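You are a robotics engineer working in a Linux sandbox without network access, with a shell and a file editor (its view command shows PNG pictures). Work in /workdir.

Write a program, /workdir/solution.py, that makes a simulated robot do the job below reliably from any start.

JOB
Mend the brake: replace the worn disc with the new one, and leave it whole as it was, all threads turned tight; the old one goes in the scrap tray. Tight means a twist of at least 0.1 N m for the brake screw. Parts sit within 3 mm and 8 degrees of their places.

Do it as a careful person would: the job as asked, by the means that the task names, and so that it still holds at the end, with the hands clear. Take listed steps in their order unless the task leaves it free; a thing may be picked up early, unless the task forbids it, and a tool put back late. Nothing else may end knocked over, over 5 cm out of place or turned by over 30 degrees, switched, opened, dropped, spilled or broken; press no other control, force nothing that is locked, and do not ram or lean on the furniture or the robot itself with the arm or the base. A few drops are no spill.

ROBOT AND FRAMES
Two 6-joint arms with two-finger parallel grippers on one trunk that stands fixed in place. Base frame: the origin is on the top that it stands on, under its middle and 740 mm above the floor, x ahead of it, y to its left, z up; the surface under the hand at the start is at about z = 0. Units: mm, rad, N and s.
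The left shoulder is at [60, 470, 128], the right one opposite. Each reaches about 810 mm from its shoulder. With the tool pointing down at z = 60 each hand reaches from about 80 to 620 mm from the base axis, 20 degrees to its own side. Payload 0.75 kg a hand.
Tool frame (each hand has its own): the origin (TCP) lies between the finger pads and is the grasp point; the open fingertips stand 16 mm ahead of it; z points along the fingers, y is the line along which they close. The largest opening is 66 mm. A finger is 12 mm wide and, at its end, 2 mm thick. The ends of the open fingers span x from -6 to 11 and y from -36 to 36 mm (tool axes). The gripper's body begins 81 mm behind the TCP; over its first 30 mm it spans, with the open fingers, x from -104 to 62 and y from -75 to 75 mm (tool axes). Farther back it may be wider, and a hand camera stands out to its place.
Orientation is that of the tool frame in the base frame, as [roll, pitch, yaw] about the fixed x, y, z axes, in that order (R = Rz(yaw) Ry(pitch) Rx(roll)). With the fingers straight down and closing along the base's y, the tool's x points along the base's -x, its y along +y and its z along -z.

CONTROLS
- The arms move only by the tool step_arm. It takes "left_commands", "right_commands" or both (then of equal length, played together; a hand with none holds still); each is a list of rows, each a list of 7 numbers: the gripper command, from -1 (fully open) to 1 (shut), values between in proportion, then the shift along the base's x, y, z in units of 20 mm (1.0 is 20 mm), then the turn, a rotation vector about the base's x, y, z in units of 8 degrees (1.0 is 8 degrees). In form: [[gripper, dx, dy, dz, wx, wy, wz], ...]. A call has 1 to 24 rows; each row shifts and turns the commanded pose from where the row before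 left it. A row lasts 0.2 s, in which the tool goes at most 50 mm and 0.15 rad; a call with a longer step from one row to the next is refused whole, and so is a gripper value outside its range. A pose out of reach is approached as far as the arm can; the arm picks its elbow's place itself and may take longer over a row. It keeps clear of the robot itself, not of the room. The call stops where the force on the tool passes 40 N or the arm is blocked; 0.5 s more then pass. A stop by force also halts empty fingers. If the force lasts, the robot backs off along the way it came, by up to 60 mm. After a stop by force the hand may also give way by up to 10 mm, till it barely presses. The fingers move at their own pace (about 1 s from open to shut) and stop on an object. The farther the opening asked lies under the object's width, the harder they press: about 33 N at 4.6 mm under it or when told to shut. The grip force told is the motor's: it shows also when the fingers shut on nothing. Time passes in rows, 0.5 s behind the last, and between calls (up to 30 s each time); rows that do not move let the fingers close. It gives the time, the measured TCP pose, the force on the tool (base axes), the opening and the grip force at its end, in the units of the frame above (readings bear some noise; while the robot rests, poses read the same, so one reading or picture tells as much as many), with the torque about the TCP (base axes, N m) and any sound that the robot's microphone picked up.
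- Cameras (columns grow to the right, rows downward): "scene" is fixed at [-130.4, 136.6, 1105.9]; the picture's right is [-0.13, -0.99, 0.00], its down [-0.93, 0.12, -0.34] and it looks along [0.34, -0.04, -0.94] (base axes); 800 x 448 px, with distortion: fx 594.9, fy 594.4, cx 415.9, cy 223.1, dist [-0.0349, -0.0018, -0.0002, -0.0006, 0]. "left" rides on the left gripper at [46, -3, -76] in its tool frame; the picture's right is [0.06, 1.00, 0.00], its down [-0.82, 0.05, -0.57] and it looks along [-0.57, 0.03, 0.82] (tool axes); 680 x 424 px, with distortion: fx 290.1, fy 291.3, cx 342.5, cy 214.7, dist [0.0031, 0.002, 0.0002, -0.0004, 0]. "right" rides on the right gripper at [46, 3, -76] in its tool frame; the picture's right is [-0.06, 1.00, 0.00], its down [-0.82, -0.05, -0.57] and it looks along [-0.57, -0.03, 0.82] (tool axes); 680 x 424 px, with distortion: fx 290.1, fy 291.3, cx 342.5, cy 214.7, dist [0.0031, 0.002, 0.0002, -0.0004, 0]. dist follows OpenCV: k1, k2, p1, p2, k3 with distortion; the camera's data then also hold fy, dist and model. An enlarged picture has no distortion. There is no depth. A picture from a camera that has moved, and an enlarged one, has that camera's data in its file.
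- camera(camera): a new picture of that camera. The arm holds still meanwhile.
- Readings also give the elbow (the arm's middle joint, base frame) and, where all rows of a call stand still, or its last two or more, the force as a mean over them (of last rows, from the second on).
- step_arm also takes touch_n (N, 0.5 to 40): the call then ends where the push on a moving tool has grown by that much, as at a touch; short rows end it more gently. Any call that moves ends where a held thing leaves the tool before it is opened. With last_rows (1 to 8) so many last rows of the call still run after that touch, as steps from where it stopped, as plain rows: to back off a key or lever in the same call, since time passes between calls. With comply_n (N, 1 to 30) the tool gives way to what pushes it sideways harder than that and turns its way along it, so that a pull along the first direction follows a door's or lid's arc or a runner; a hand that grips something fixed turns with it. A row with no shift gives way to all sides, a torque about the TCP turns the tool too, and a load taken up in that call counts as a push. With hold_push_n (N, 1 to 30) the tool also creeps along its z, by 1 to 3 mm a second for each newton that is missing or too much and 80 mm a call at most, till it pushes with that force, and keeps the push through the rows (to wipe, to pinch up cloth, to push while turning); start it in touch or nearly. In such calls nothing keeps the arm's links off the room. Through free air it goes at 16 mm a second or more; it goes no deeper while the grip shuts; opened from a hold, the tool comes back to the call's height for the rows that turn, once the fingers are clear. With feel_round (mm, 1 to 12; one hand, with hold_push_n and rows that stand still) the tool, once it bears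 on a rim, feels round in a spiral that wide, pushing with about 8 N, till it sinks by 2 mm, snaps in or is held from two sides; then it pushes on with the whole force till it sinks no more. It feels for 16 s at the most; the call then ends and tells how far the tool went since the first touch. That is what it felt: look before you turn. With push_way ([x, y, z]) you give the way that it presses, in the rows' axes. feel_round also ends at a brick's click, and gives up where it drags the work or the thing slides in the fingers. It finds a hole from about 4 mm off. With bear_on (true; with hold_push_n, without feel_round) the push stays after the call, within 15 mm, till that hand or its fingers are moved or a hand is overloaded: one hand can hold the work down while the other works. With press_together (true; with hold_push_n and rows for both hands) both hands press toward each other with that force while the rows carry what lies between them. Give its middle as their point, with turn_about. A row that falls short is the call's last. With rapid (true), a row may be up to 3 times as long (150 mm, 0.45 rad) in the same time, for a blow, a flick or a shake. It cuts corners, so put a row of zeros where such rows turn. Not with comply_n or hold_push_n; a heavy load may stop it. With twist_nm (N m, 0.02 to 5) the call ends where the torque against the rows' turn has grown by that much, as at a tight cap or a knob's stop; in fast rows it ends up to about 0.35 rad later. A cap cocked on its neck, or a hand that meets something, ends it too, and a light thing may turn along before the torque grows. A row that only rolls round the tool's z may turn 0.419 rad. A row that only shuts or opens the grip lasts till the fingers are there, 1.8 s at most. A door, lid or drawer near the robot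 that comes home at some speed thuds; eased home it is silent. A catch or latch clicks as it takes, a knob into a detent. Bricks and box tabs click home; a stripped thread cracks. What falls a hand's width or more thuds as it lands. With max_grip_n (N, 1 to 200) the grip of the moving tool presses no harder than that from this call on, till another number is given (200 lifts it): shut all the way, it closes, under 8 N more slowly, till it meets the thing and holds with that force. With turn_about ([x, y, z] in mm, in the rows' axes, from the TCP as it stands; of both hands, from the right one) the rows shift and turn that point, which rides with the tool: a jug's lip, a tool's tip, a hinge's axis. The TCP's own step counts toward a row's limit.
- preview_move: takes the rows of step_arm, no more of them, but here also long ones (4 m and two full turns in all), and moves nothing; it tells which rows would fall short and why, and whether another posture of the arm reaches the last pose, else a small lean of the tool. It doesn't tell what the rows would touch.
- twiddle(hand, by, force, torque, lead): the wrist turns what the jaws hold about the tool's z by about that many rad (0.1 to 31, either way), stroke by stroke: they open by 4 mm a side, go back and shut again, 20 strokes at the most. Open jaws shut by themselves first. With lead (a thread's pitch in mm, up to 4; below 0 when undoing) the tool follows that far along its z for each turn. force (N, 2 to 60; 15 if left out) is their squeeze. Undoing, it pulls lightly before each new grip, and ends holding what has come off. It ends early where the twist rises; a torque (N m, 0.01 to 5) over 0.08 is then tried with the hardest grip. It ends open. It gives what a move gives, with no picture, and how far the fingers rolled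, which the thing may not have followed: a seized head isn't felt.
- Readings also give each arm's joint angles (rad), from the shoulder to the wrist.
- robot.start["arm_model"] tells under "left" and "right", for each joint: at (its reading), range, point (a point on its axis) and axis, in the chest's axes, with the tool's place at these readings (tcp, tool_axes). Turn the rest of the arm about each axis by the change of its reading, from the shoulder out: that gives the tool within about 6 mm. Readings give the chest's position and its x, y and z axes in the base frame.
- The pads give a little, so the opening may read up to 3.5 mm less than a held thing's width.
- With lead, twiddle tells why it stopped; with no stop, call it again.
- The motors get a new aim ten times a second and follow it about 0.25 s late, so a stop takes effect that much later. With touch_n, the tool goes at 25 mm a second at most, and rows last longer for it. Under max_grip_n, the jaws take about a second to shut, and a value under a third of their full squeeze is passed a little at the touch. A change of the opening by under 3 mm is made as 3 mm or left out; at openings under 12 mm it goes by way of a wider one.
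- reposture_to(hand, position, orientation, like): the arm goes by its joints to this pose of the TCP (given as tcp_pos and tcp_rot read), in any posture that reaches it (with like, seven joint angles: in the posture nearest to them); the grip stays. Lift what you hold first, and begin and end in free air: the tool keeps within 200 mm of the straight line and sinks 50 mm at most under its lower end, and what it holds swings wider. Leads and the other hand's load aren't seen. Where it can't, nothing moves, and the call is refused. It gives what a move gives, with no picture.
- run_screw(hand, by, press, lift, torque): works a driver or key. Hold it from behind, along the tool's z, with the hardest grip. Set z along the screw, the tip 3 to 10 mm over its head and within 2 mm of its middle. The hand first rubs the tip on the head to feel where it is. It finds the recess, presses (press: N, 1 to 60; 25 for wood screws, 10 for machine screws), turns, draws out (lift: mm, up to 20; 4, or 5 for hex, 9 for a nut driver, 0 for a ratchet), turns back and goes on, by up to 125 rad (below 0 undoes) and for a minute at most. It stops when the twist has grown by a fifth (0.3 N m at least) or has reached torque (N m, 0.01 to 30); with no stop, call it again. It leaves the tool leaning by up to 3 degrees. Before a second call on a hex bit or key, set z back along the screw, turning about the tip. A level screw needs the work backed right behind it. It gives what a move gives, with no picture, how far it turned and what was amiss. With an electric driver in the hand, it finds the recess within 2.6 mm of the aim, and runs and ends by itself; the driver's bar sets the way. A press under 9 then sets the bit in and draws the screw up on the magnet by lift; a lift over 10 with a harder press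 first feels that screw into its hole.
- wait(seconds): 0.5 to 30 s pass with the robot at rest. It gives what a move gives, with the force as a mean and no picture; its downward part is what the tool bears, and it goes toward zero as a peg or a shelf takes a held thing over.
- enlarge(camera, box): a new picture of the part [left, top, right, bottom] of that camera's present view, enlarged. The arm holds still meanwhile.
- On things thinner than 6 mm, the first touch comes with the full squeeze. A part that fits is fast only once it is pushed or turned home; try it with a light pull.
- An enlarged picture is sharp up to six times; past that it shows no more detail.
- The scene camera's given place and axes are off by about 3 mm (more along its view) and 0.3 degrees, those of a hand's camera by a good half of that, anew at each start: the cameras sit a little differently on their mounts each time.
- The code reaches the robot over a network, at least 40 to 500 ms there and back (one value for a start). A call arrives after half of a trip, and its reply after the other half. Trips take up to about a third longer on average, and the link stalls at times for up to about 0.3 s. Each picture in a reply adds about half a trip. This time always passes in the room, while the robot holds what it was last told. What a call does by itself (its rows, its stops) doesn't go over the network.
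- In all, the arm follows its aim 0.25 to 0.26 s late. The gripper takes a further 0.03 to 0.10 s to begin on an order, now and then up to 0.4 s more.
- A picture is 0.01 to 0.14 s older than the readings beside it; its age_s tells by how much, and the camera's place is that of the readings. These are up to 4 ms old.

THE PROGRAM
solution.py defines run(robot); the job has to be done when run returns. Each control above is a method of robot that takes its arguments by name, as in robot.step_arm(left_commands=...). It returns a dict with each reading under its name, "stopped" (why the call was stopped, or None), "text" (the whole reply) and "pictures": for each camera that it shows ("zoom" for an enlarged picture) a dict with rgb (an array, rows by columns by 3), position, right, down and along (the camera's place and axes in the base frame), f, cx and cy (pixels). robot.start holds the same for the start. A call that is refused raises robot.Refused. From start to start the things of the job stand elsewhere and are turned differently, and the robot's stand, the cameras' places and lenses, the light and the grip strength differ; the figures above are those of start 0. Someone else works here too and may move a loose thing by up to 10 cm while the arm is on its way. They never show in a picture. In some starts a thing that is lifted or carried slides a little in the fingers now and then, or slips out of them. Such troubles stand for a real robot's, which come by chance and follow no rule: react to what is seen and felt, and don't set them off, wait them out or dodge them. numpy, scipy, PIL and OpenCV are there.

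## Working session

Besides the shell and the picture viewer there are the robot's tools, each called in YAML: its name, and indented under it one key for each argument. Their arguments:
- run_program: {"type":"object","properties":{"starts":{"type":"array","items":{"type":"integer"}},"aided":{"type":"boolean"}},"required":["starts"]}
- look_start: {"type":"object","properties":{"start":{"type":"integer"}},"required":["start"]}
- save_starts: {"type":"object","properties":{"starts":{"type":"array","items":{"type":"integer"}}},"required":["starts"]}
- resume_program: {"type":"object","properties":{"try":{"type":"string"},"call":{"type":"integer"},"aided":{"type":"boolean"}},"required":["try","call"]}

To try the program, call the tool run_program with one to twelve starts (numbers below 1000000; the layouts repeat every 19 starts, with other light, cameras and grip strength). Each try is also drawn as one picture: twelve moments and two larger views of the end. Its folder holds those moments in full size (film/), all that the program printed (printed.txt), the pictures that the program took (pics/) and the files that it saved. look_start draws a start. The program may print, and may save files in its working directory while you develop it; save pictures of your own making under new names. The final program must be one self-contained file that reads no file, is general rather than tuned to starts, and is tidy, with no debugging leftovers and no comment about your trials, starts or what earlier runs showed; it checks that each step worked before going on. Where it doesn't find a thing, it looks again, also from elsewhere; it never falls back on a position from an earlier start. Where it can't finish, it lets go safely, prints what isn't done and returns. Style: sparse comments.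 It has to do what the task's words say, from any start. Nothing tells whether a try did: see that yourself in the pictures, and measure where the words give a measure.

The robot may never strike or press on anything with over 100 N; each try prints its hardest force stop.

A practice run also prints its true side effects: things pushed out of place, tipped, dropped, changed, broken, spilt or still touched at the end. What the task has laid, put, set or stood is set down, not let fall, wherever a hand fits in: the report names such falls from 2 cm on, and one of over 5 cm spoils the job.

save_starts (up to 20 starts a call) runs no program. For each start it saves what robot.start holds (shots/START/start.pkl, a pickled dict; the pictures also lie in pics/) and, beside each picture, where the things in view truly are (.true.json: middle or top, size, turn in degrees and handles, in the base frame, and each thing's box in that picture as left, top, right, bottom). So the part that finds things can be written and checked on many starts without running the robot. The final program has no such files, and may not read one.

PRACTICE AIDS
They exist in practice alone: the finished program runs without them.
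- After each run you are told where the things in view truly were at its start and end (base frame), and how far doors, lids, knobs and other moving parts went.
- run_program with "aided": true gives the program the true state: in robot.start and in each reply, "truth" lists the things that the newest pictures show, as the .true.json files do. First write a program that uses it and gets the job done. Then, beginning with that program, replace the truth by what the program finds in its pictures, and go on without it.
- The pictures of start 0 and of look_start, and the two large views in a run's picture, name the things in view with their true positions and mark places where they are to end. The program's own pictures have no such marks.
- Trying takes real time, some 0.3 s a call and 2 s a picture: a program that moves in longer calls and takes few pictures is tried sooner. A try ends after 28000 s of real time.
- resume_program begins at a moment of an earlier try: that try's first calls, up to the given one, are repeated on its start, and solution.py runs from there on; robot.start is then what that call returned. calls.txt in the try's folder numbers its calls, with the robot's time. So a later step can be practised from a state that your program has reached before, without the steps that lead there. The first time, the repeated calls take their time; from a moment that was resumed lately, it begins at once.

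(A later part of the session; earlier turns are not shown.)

```bash
cd /workdir; cat runs/056_start9/log.txt; ls runs/056_start9 runs/056_start9/pics
```

```text
plan new disc 0.33 left lean 16 cam [-0.94  0.19  0.28] [170.77 -13.77  80.  ]
plan new disc 0.33 left lean 16 cam [-0.94  0.19  0.28] [170.77 -13.77  80.  ]
  fit new disc 1.00 133 [ 85.43 200.01  10.82] [-0.39  5.12 -0.22] [-1.48  0.28 -0.34]
  fit new disc 1.00 233 [ 84.97 200.29  11.52] [-0.46  0.28  0.7 ] [ 0.31 -0.28 -0.4 ]
take new disc [ 0.5  -0.08  1.23] [-0.79 -0.66  0.05] [0.2 1.  1.6] 578.0
   gripped 44.8 [ 0.29 -0.49  1.24] [-0.85 -0.65  0.07] [ 0.33 -0.3   3.46]
   lifted [  0.8   -3.21 -11.33] [-0.51 -0.15  0.27] [ 0.3 -0.5 -4.1]
  fit new disc 1.00 232 [ 83.55 204.67  50.5 ] [-0.32  0.64  0.05] [ 1.09 -0.54  0.  ]
  fit new disc 1.00 171 [238.36 -36.08 131.73] [0.02 0.04 0.06] [-0.92 -0.5   0.54]
  fit motor 0.85 160 [170.06 -14.2   91.27] [-0.71 -0.43  1.27] [ 1.46 -0.68 -0.55]
  fit new disc 0.99 198 [169.76 -12.84 121.11] [ 0.01  0.02 -0.08] [0.83 0.64 1.16]
  fit motor 0.77 175 [172.02 -10.9   90.69] [1.26 2.87 0.69] [-0.03 -0.07  0.33]
  fit new disc 1.00 191 [170.61 -14.32 111.81] [-0.01 -0.02  0.07] [-0.26  0.11 -0.57]
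  fit motor 0.75 164 [170.36 -13.75  89.95] [-0.41  0.02 -0.05] [-0.05  0.02 -0.05]
hover [  0.24   0.34 -31.66] [ 1.05 -0.02  0.24] 600.8
  fit new disc 1.00 190 [170.38 -13.02 102.75] [ 0.   -0.01 -0.05] [ 0.15 -0.27 -0.73]
  fit motor 0.68 154 [170.7  -13.08  90.14] [-0.06  0.7   0.14] [-0.01  0.01  0.02]
   sunk [  0.34  -0.08 -22.61] [-0.29 -0.22  0.99] [0.5 0.8 1.5]
  fit new disc 0.99 182 [172.38 -12.9   94.43] [-0.02  0.02 -0.  ] [-0.26 -0.05  0.09]
  fit motor 0.66 175 [170.22 -13.32  90.24] [-0.55  0.46  0.24] [-0.   -0.01  0.31]
  fit new disc 1.00 180 [170.82 -14.04  93.43] [ 0.02 -0.01  0.03] [ 0.23  0.12 -0.36]
  fit motor 0.66 172 [171.06 -14.1   89.99] [ 0.3  -0.32 -0.01] [-0.04 -0.   -0.02]
hover [  0.18   0.37 -12.98] [ 0.34 -0.62  0.25] 615.8
  fit new disc 0.99 175 [170.39 -13.12  84.63] [ 0.01 -0.01 -0.01] [ 0.03 -0.06  0.02]
  fit motor 0.63 174 [170.94 -13.76  91.06] [0.17 0.01 1.06] [-0.09  0.05 -0.3 ]
  fit motor 0.83 226 [169.96 -12.37  89.33] [-0.81  1.4  -0.67] [-1.4   0.96 -0.25]
   sunk [-0.29  0.46 -5.28] [-2.22 -1.48 -0.08] [-2.6  6.3  3.6]
  fit new disc 1.00 175 [170.32 -13.63  80.41] [ 0.    0.02 -0.05] [ 0.25  0.11 -0.28]
  fit motor 0.83 257 [170.24 -13.23  89.74] [-0.52  0.54 -0.26] [ 0.18 -0.06 -0.13]
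   seated [ 0.03  0.23 -0.68] [-2.73 -1.79  0.2 ] [-0.9  3.4  9. ]
  fit motor 0.80 332 [172.15 -14.03  88.77] [ 1.38 -0.25 -1.23] [0.21 0.   0.26]
  fit new disc 1.00 148 [170.84 -13.83  80.06] [ 0.07 -0.06  0.06] [-0.9  -0.58  0.14]
   left (array([ 0.  , -0.09,  0.06]), array([-0.9 , -0.58,  0.14])) [('joint', [171.0, -14.0, 52.0], -129.0, 0), ('new d', [171.0, -14.0, 80.0], -129.0, 0), ('press', [153.0, 230.0, 13.0], -129.0, 0), ('green', [153.0, 230.0, 27.0], -130.0, 0), ('brake', [175.0, 256.0, 21.0], 128.0, 0), ('brake', [131.0, 204.0, 21.0], 147.0, 0)]
saved step6 at 368 t 624.9
plan cover 0.54 left lean 8 cam [-0.64 -0.75  0.15] [170.77 -13.77  88.  ]
plan cover 0.54 left lean 8 cam [-0.64 -0.75  0.15] [170.77 -13.77  88.  ]
  fit cover 0.85 116 [156.35 231.96  11.35] [2.55 0.41 1.67] [-0.24 -1.39 -0.22]
  fit cover 0.94 178 [155.52 231.96  12.36] [-0.84 -0.    1.01] [ 0.02  0.16 -0.22]
take cover [0.16 0.02 0.71] [-1.07 -0.56 -0.2 ] [-0.8  2.4  1.4] 636.8
   gripped 49.8 [ 0.17 -0.52  0.83] [-1.18 -0.68 -0.18] [-1.58  3.01  0.8 ]
   lifted [  1.26  -2.72 -10.07] [-0.46 -0.28  0.21] [ 0.8 -0.7 -8.8]
  fit cover 0.98 172 [153.34 235.68  51.2 ] [-0.49 -0.01  0.52] [-0.1   0.01  0.13]
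  fit cover 0.95 162 [152.22  37.49 134.47] [-0.01  0.05 -0.15] [0.1  0.08 0.03]
  fit motor 0.92 152 [172.2  -13.58  90.26] [1.43 0.2  0.26] [ 0.89 -0.49  0.32]
  fit cover 0.98 203 [171.54 -13.72 120.38] [-0.    0.05  0.03] [ 0.04 -0.07  0.03]
  fit motor 0.62 52 [170.85 -17.12  90.1 ] [ 0.08 -3.35  0.1 ] [-0.02  0.02 -0.29]
  fit motor 0.99 80 [168.6  -15.6   87.94] [-2.16 -1.83 -2.06] [-2.11  0.15 -0.22]
  fit cover 0.98 198 [170.8  -13.4  113.35] [-0.06  0.04  0.29] [0.62 2.69 0.44]
  fit motor 0.97 99 [170.58 -13.37  90.13] [-0.19  0.41  0.13] [ 0.01 -0.01  0.01]
hover [  0.16   0.25 -24.25] [ 0.88  0.75 -0.12] 660.5
  fit cover 0.99 202 [171.68 -14.4  104.75] [-0.01 -0.01  0.  ] [0.   0.03 0.01]
  fit motor 0.96 101 [170.95 -13.59  91.36] [0.19 0.19 1.36] [-0.11  0.    0.01]
   sunk [ -0.8    0.84 -15.39] [ 0.25  0.75 -0.15] [-0.2  1.3 -0.9]
  fit cover 0.98 201 [171.51 -14.6  103.39] [-0.01 -0.   -0.  ] [-0.    0.02  0.  ]
  fit motor 0.96 103 [170.73 -13.7   89.97] [-0.04  0.07 -0.03] [-0.07 -0.    0.01]
  fit cover 0.99 203 [171.2  -14.15  99.4 ] [ 0.  0. -0.] [0. 0. 0.]
  fit motor 0.95 91 [168.16 -17.71  87.43] [-2.6  -3.94 -2.57] [-0.04  0.02 -0.13]
hover [ -0.75   0.55 -11.33] [ 1.01  0.22 -0.19] 677.2
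  fit cover 0.99 204 [174.29 -10.93  99.06] [ 2.79  3.4  -0.26] [ 0.73 -0.57  5.07]
  fit motor 0.92 103 [173.17 -10.57  92.18] [2.4  3.2  2.18] [ 0.05 -0.01  0.09]
   sunk [-1.13  0.36 -8.88] [ 0.07  0.09 -5.05] [-0.2  8.7  7.5]
  fit cover 1.00 200 [171.79 -14.05  98.52] [0.02 0.01 0.03] [-0.01 -0.04  0.02]
  fit motor 0.92 118 [170.69 -13.66  89.92] [-0.08  0.11 -0.08] [ 0.07 -0.01  0.08]
  fit cover 0.99 198 [171.37 -13.9   99.52] [-0.  0. -0.] [-0.    0.03 -0.01]
  fit motor 0.96 120 [170.72 -14.1   89.54] [-0.05 -0.32 -0.46] [ 0.08 -0.   -0.05]
hover [ -0.69  -0.54 -12.68] [ 0.78 -0.46  0.04] 695.2
  fit cover 0.99 203 [171.66 -13.64  98.86] [0.04 0.07 0.  ] [-0.02 -0.99  0.09]
  fit motor 0.87 111 [171.34 -13.28  90.08] [0.57 0.5  0.08] [0.06 0.01 0.05]
   sunk [ -0.31   0.34 -10.78] [-0.3  -0.05 -0.08] [-0.6 13.3  5.6]
  fit cover 0.99 199 [171.1  -14.14 103.02] [ 0.01 -0.03 -0.  ] [-0.04  0.01 -0.01]
  fit motor 0.95 121 [170.71 -13.62  90.  ] [-0.06  0.15 -0.  ] [ 0.   -0.04 -0.  ]
  fit cover 0.99 199 [171.04 -14.42 100.7 ] [-0.    0.    0.01] [ 0.02 -0.01 -0.  ]
  fit motor 0.94 126 [171.   -14.08  91.63] [ 0.23 -0.31  1.63] [ 0.09 -0.06 -0.03]
hover [ -0.03   0.33 -11.07] [ 0.01 -0.1   0.23] 700.7
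  fit cover 1.00 203 [170.98 -14.25  97.27] [0.   0.02 0.  ] [ 0.02 -0.19  0.01]
  fit motor 0.93 127 [170.94 -13.93  89.87] [ 0.17 -0.16 -0.13] [ 0.07 -0.05 -0.  ]
   sunk [-0.03  0.3  -9.39] [-0.22 -0.14  0.12] [-1.1 11.8  2.5]
TROUBLE putting the cover back the cover does not go on 705.2
Traceback (most recent call last):
  File "solution.py", line 1677, in work
    step()
    ~~~~^^
  File "solution.py", line 1612, in <lambda>
    ("putting the cover back", lambda: self.mount(self.cover), [self.cover]),
                                       ~~~~~~~~~~^^^^^^^^^^^^
  File "solution.py", line 1582, in mount
    self.thread(arm, G, SNUG)
    ~~~~~~~~~~~^^^^^^^^^^^^^^
  File "solution.py", line 1567, in thread
    raise Failed(f"the {arm.load.name} does not go on")
<run_path>.Failed: the cover does not go on
runs/056_start9:
calls.txt
film
film.png
log.txt
pics
printed.txt
solution.py
step6.pkl

runs/056_start9/pics:
368_zoom.json
368_zoom.png
370_zoom.json
370_zoom.png
378_zoom.json
378_zoom.png
381_zoom.json
381_zoom.png
385_zoom.json
385_zoom.png
392_zoom.json
392_zoom.png
395_zoom.json
395_zoom.png
397_zoom.json
397_zoom.png
401_zoom.json
401_zoom.png
411_zoom.json
411_zoom.png
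413_zoom.json
413_zoom.png
417_zoom.json
417_zoom.png
420_zoom.json
420_zoom.png
422_zoom.json
422_zoom.png
430_zoom.json
430_zoom.png
433_zoom.json
433_zoom.png
436_zoom.json
436_zoom.png
442_zoom.json
442_zoom.png
451_zoom.json
451_zoom.png
452_zoom.json
452_zoom.png
457_zoom.json
457_zoom.png
469_zoom.json
469_zoom.png
471_zoom.json
471_zoom.png
476_zoom.json
476_zoom.png
489_zoom.json
489_zoom.png
491_zoom.json
491_zoom.png
493_zoom.json
493_zoom.png
495_zoom.json
495_zoom.png
```

```bash
cd /workdir/dev; cat v_core.py
```

```text
from contextlib import suppress
from itertools import islice

import cv2
import numpy as np
from scipy.spatial import ConvexHull
from scipy.spatial.transform import Rotation

# ---------------------------------------------------------------- geometry

UP = np.array([0.0, 0.0, 1.0])


def pose(p=(0, 0, 0), R=None):
    T = np.eye(4)
    T[:3, 3] = p
    if R is not None:
        T[:3, :3] = R
    return T


def rot(v):
    return Rotation.from_rotvec(v).as_matrix()


def rotvec(R):
    return Rotation.from_matrix(R[:3, :3]).as_rotvec()


def flat(x, y, z, yaw=0.0):
    return pose((x, y, z), rot((0, 0, yaw)))


def inv(T):
    return pose(-T[:3, :3].T @ T[:3, 3], T[:3, :3].T)


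def apply(T, X):
    return np.asarray(X, float) @ T[:3, :3].T + T[:3, 3]


def unit(v):
    return v / (np.linalg.norm(v, axis=-1, keepdims=True) + 1e-12)


def wrap(a, period=2 * np.pi):
    return (a + period / 2) % period - period / 2


def raised(T, by):
    return pose(by * UP) @ T


def backed(T, by):
    return T @ pose(-by * UP)


def rolled(T, by):
    return T @ flat(0, 0, 0, by)


def spun(T, point, by):
    """T turned about the vertical through a point of its own."""
    at = pose(apply(T, point))
    return at @ flat(0, 0, 0, by) @ inv(at) @ T


def facing(T, way):
    """T turned about its own z till its x points along way as nearly as it can."""
    x, y, _ = way @ T[:3, :3]
    return rolled(T, np.arctan2(y, x))


def heading(T):
    return np.arctan2(T[1, 0], T[0, 0])


def lean(T):
    return np.degrees(np.arccos(min(1.0, abs(T[2, 2]))))


# ---------------------------------------------------------------- shapes


def circle(r, z, x=0.0, y=0.0, n=48):
    a = np.arange(n) * 2 * np.pi / n
    return np.c_[x + r * np.cos(a), y + r * np.sin(a), np.full(n, z)]


def oblong(a, b, z):
    return np.array([[a, b, z], [-a, b, z], [-a, -b, z], [a, -b, z]], float)


class Solid:
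    """A convex piece: it gives an outline and hides what lies behind it."""

    def __init__(self, name, points, weight=1.0):
        hull = ConvexHull(np.vstack(points))
        self.name, self.weight = name, weight
        self.points = hull.points[hull.vertices]
        self.planes = np.unique(hull.equations.round(5), axis=0)

    def outline(self, eye_T):
        P = apply(eye_T, self.points)
        if P[:, 2].min() < 3:
            return None
        flat_points = (P[:, :2] / P[:, 2:] * 1000).astype(np.float32)
        order = cv2.convexHull(flat_points, returnPoints=False).ravel()
        return self.points[np.r_[order, order[0]]]

    def hides(self, eye, X, grow):
        a = self.planes[:, :3] @ eye + self.planes[:, 3] - grow
        b = (X - eye) @ self.planes[:, :3].T
        t = -a / np.where(np.abs(b) < 1e-9, 1e-9, b)
        enter = np.where(b < 0, t, 0).max(1)
        leave = np.where(b >= 0, t, 9).min(1)
        return (enter < leave) & (enter < 1 - (2 * max(grow, 0) + 0.3) / np.linalg.norm(X - eye, axis=1))


class Rim:
    """An edge drawn on a body, closed unless told otherwise."""

    def __init__(self, name, points, weight=1.0, closed=True):
        self.name, self.weight = name, weight
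        self.points = np.vstack([points, points[:1]]) if closed else np.array(points, float)

    def outline(self, eye_T):
        return self.points if apply(eye_T, self.points)[:, 2].min() > 3 else None


def drum(name, r, z0, z1, x=0.0, bevel=0.0, weight=1.0, n=48):
    return Solid(name, [circle(r - c, z, x, n=n) for c, z in
                        ((0, z0), (0, z1 - bevel), (bevel, z1))], weight)


def slab(name, a, b, z0, z1, bevel=0.0, weight=1.0):
    return Solid(name, [oblong(a - c, b - c, z) for c, z in
                        ((bevel, z0), (0, z0 + bevel), (0, z1 - bevel), (bevel, z1))], weight)


def rounded(a, b, r, z):
    return np.vstack([circle(r, z, *corner[:2], n=16)[(4 * k + np.arange(5)) % 16]
                      for k, corner in enumerate(oblong(a - r, b - r, z))])


def lozenge(z, less=0.0):
    return np.vstack([circle(25 - less, z, n=64), circle(10 - less, z, 34), circle(10 - less, z, -34)])


# ---------------------------------------------------------------- pictures


class View:
    """A picture with its lens; T is the camera's pose."""

    def __init__(self, pic):
        self.rgb = np.ascontiguousarray(pic["rgb"][..., :3]).astype(np.uint8)
        self.h, self.w = self.rgb.shape[:2]
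        self.f = np.array([pic["f"], pic.get("fy", pic["f"])], float)
        self.c = np.array([pic["cx"], pic["cy"]], float)
        self.dist = np.array(pic.get("dist", np.zeros(5)), float)
        axes = np.c_[pic["right"], pic["down"], pic["along"]]
        self.T = pose(pic["position"], Rotation.from_matrix(axes).as_matrix())
        self.tone = cv2.GaussianBlur(np.sqrt(self.rgb.astype(np.float32) * 255 + 800), (0, 0), 0.7)
        self.blind = np.zeros((self.h, self.w), np.uint8)

    def project(self, P):
        P = np.atleast_2d(P)
        x, y = (P[:, :2] / np.maximum(P[:, 2:], 1e-3)).T
        k1, k2, p1, p2, k3 = self.dist
        r = np.minimum(x * x + y * y, 3.0)
        s = 1 + r * (k1 + r * (k2 + r * k3))
        return np.c_[x * s + 2 * p1 * x * y + p2 * (r + 2 * x * x),
                     y * s + p1 * (r + 2 * y * y) + 2 * p2 * x * y] * self.f + self.c

    def rays(self, uv):
        uv = np.atleast_2d(uv).astype(float)
        P = np.c_[(uv - self.c) / self.f, np.ones(len(uv))]
        for _ in range(5):
            P[:, :2] += (uv - self.project(P)) / self.f
        return P

    def pixels(self, X):
        return self.project(apply(inv(self.T), X))

    def on_level(self, uv, z):
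        d = self.rays(uv) @ self.T[:3, :3].T
        return self.T[:3, 3] + d * ((z - self.T[2, 3]) / np.minimum(d[:, 2], -1e-3))[:, None]

    def inside(self, uv, margin=0):
        ok = np.all((uv >= margin) & (uv <= np.array([self.w, self.h]) - 1 - margin), axis=1)
        at = uv[ok].round().astype(int)
        ok[ok] = self.blind[at[:, 1], at[:, 0]] == 0
        return ok

    def sample(self, image, uv):
        maps = uv.astype(np.float32).reshape(len(uv), -1, 2)
        out = cv2.remap(image, maps, None, cv2.INTER_LINEAR, borderMode=cv2.BORDER_REPLICATE)
        return out.reshape(uv.shape[:-1] + image.shape[2:])


def edge_points(view, T, body, others=(), gap=6.0):
    """Visible points on the edges of a body at pose T in the camera's frame."""
    X, D, owner = [], [], []
    for i, piece in enumerate(body):
        loop = piece.outline(T) if piece.weight else None
        if loop is None:
            continue
        P = apply(T, loop)
        step = np.linalg.norm(np.diff(P[:, :2] / P[:, 2:], axis=0), axis=1) * view.f[0]
        run = np.r_[0, np.cumsum(step)]
        n = int(np.clip(run[-1] / gap, 12, 260))
        at = (np.arange(n) + 0.5) * run[-1] / n
        k = np.searchsorted(run, at) - 1
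        d = loop[k + 1] - loop[k]
        X.append(loop[k] + d * ((at - run[k]) / step[k])[:, None])
        D.append(unit(d))
        owner.append(np.full(n, i))
    if not X:
        return np.zeros((0, 3)), np.zeros((0, 2)), np.zeros((0, 2)), np.zeros(0, int)
    X, D, owner = np.vstack(X), np.vstack(D), np.concatenate(owner)
    uv = view.project(apply(T, X))
    keep = view.inside(uv, 4)
    for To, pieces, grow in [(T, body, -0.15)] + [(To, b, 0.6) for To, b in others]:
        eye, Xo = inv(To)[:3, 3], apply(inv(To) @ T, X)
        for i, piece in enumerate(pieces):
            if isinstance(piece, Solid) and keep.any():
                test = keep & ((owner != i) | (pieces is not body))
                keep[test] = ~piece.hides(eye, Xo[test], grow)
    X, D, owner, uv = X[keep], D[keep], owner[keep], uv[keep]
    t = unit(view.project(apply(T, X + 0.05 * D)) - uv)
    return X, uv, np.c_[t[:, 1], -t[:, 0]], owner


def edge_peaks(view, uv, normal, reach, keep=5):
    """The clearest edges within reach along each normal: their offsets and how clear they are."""
    s = np.arange(-2 * reach - 2, 2 * reach + 3) * 0.5
    along = np.c_[-normal[:, 1], normal[:, 0]]
    line = uv[:, None] + s[None, :, None] * normal[:, None]
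    tone = sum(view.sample(view.tone, line + k * along[:, None]) for k in (-1.5, 0, 1.5)) / 3
    change = tone[:, 2:] - tone[:, :-2]
    grey = change.mean(2, keepdims=True)
    g = np.sqrt((grey ** 2).sum(2) + 3 * ((change - grey) ** 2).sum(2))
    a, b, c = g[:, :-2], g[:, 1:-1], g[:, 2:]
    offset = s[2:-2] + 0.25 * (a - c) / np.minimum(a - 2 * b + c, -1e-6)
    clear = ((b >= a) & (b > c) & (b > 1.8)) * b / (b + 6)
    order = np.argsort(-clear, axis=1)[:, :keep]
    return np.take_along_axis(offset, order, 1), np.take_along_axis(clear, order, 1)


def consensus(J, offset, clear, width, hold, back, reach, draws):
    """The small motion that lays the most points on edges. Random picks of edges give the starts."""
    rng, rows = np.random.default_rng(0), np.arange(len(J))
    places = np.arange(-4 * reach - 8, 4 * reach + 9) / 4
    closeness = clear[:, None] / (1 + ((places[:, None] - offset[:, None]) / width[:, None, None]) ** 2) ** 2
    merit, nearest = closeness.max(2), np.take_along_axis(offset, closeness.argmax(2), 1)

    def solve(J, w, r):
        weighted = np.swapaxes(J * w[..., None], -1, -2)
        return np.linalg.solve(weighted @ J + np.diag(hold), weighted @ r[..., None] + (hold * back)[:, None])[..., 0]

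    def best(D, keep):
        at = np.clip((D @ J.T - places[0]) * 4 + 0.5, 0, len(places) - 1).astype(int)
        order = np.argsort(0.5 * ((D - back) ** 2 @ hold) - merit[rows, at].sum(1))[:keep]
        return D[order], at[order]

    point, peak = np.unravel_index(rng.choice(clear.size, (draws, 8), p=(clear / clear.sum()).ravel()), clear.shape)
    D = np.vstack([np.zeros(6), solve(J[point], 1 / width[point] ** 2, offset[point, peak])])
    for keep in (80, 40, 20, 10, 5, 2):
        D, at = best(D, keep)
        D = solve(J, merit[rows, at] / width ** 2, nearest[rows, at])
    D, at = best(D, 1)
    matched = (np.abs(J @ D[0] - nearest[rows, at[0]]) < width) & (merit[rows, at[0]] > 0)
    return D[0], matched


def fit_pose(views, body, T0, spread, others=(), reaches=(8, 4, 2), pivot=(0, 0, 0)):
    """Refine a body's pose on its edges; others are (pose, body) pairs that may hide it.

    spread: how far (mm, degrees; the body's axes) the pose may lie from T0.
    Gives the pose, the share of edge points that match, and their count.
    """
    T, pivot = T0.copy(), np.array(pivot, float)
    hold = 1 / np.r_[spread[:3], np.radians(spread[3:])] ** 2
    for reach in reaches:
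        rows = []
        for view in views:
            into = inv(view.T)
            Tc = into @ T
            X, uv, normal, _ = edge_points(view, Tc, body, [(into @ To, b) for To, b in others])
            if len(X):
                P = apply(Tc, X)
                nf = normal * view.f / P[:, 2:]
                g = np.c_[nf, -(nf * P[:, :2]).sum(1) / P[:, 2]] @ Tc[:3, :3]
                rows.append((np.c_[g, np.cross(X - pivot, g)], *edge_peaks(view, uv, normal, reach),
                             np.maximum(1.0, 0.3 * view.f[0] / P[:, 2])))
        if not any(row[2].any() for row in rows):
            return T, 0.0, 0
        E = inv(T) @ T0
        d, matched = consensus(*map(np.concatenate, zip(*rows)), hold, np.r_[apply(E, pivot) - pivot, rotvec(E)], reach, 150 * (reach - 2))
        R = rot(d[3:])
        T = T @ pose(d[:3] + pivot - R @ pivot, R)
    return T, matched.mean(), int(matched.sum())


def edge_maps(view, shrink, border):
    """For eight directions, how clearly an edge runs across each place."""
    tone = cv2.resize(view.tone, None, fx=1 / shrink, fy=1 / shrink, interpolation=cv2.INTER_AREA)
    blind = cv2.resize(view.blind, tone.shape[1::-1], interpolation=cv2.INTER_NEAREST) > 0
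    gx, gy = cv2.Sobel(tone, cv2.CV_32F, 1, 0) / 8, cv2.Sobel(tone, cv2.CV_32F, 0, 1) / 8
    xx, xy, yy = (gx * gx).sum(2), (gx * gy).sum(2), (gy * gy).sum(2)
    maps = []
    for a in np.arange(8) * np.pi / 8:
        power = xx * np.cos(a) ** 2 + xy * np.sin(2 * a) + yy * np.sin(a) ** 2
        clear = (power / (xx + yy + 1e-3)) ** 3 * power / (power + 40)
        clear[blind] = 0.15
        maps.append(np.pad(cv2.GaussianBlur(clear.astype(np.float32), (0, 0), 0.7), border, constant_values=0.15))
    return maps


def search_pose(view, body, guesses, others, reach, pivot, keep=4):
    """The likeliest poses of a body within reach (mm) of one of the guesses."""
    into = inv(view.T)
    centre = apply(into @ guesses[0], pivot)
    scale = view.f[0] / max(centre[2], 20)
    shrink = max(1.0, scale / 1.1)
    n = int(min(80, reach * scale / shrink + 2))
    maps, found = edge_maps(view, shrink, n + 1), []
    rest = [(into @ To, b) for To, b in others]
    for guess in guesses:
        for depth in np.arange(-(reach // 14), reach // 14 + 1) * 9:
            T = pose(unit(centre) * depth) @ into @ guess
            _, uv, normal, owner = edge_points(view, T, body, rest, 2.5 * shrink)
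            weights = np.array([piece.weight for piece in body])[owner]
            bins = (np.arctan2(normal[:, 1], normal[:, 0]) * 8 / np.pi).round().astype(int) % 8
            score = np.zeros((2 * n + 1, 2 * n + 1), np.float32)
            for (u, v), k, w in zip(((uv + 0.5) / shrink).astype(int) + 1, bins, weights):
                score += w * maps[k][v:v + 2 * n + 1, u:u + 2 * n + 1]
            for _ in range(2):
                _, best, _, at = cv2.minMaxLoc(score)
                shift = np.r_[(np.array(at) - n) * shrink / view.f * apply(T, pivot)[2], 0]
                found.append((best / (weights.sum() + 10), view.T @ pose(shift) @ T))
                cv2.circle(score, at, 4, 0, -1)
    return [T for _, T in sorted(found, key=lambda f: -f[0])[:keep]]


def locate(view, body, guesses, spread, others=(), reach=0, pivot=(0, 0, 0)):
    """Search for a body near the guesses and fit it."""
    px = view.f[0] / max(apply(inv(view.T) @ guesses[0], pivot)[2], 20)
    steps = [int(np.clip(4 * px, 7, 24)), int(np.clip(2 * px, 4, 10)), 4, 2]
    starts = guesses[:1] + search_pose(view, body, guesses, others, reach, pivot) if reach else guesses
    return best_fit(fit_pose([view], body, T, spread, others, steps, pivot) for T in starts)


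def best_fit(fits):
    return max(fits, key=lambda fit: fit[1] * fit[2] ** 0.4)


def silhouette(view, T, body):
    T, mask = inv(view.T) @ T, np.zeros((view.h, view.w), np.uint8)
    for piece in body:
        loop = piece.outline(T) if isinstance(piece, Solid) else None
        if loop is not None:
            uv = np.clip(view.project(apply(T, loop)), -4000, 4000)
            cv2.fillConvexPoly(mask, (uv * 16).round().astype(np.int32), 1, shift=4)
    return mask


def colour_mask(view, kind):
    r, g, b = cv2.GaussianBlur(view.rgb, (0, 0), 0.7).astype(np.float32).transpose(2, 0, 1) + 4
    mask = {"green": lambda: (g > 1.35 * r) & (g > 1.12 * b) & (g > 20),
            "red": lambda: (r > 2.1 * g) & (r > 2.1 * b) & (r > 35),
            "blue": lambda: (b > 1.3 * g) & (b > 1.7 * r) & (b > 35),
            "orange": lambda: (r > 1.31 * g) & (r < 2.1 * g) & (g > 1.12 * b) & (r > 35),
            "dark": lambda: np.maximum(r, b) < 0.55 * np.median(g)}[kind]()
    return (mask & (view.blind == 0)).astype(np.uint8)


def patches(view, kind, z, least, most):
    """Middles and long axes of the patches of a colour whose area at height z lies between two sizes."""
    mask = cv2.morphologyEx(colour_mask(view, kind), cv2.MORPH_CLOSE, np.ones((3, 3)))
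    count, labels, stats, _ = cv2.connectedComponentsWithStats(mask)
    for k in range(1, count):
        if stats[k, 4] < 6:
            continue
        rows, columns = np.nonzero(labels == k)
        X = view.on_level(np.c_[columns, rows], z)
        depth = apply(inv(view.T), X)[:, 2]
        area = depth ** 3 / view.f.prod() / (view.T[2, 3] - z)
        if least < area.sum() < most:
            spread = np.cov(X[:, :2].T, aweights=area)
            yield flat(*np.average(X[:, :2], 0, area), 0, 0.5 * np.arctan2(2 * spread[0, 1], spread[0, 0] - spread[1, 1]))


class Camera:
    def __init__(self, robot, side):
        self.robot, self.side = robot, side
        self.lens = View(robot.start["pictures"][side])

    @property
    def eye(self):
        return self.lens.T

    def picture(self, around=None, margin=1.15):
        """A new picture, enlarged on some points if they are given."""
        if around is None:
            view = View(self.robot.camera(camera=self.side)["pictures"][self.side])
        else:
            size = np.array([self.lens.w, self.lens.h])
            uv = np.clip(self.lens.project(apply(inv(self.eye), around)), 0, size)
            box = size * np.clip((np.ptp(uv, axis=0) / size).max() * margin, 1 / 6, 1.0)
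            corner = np.clip((uv.max(0) + uv.min(0) - box) / 2, 0, size - box)
            reply = self.robot.enlarge(camera=self.side, box=[int(x) for x in np.r_[corner, corner + box]])
            view = View(reply["pictures"]["zoom"])
        view.T = self.eye
        return view
```

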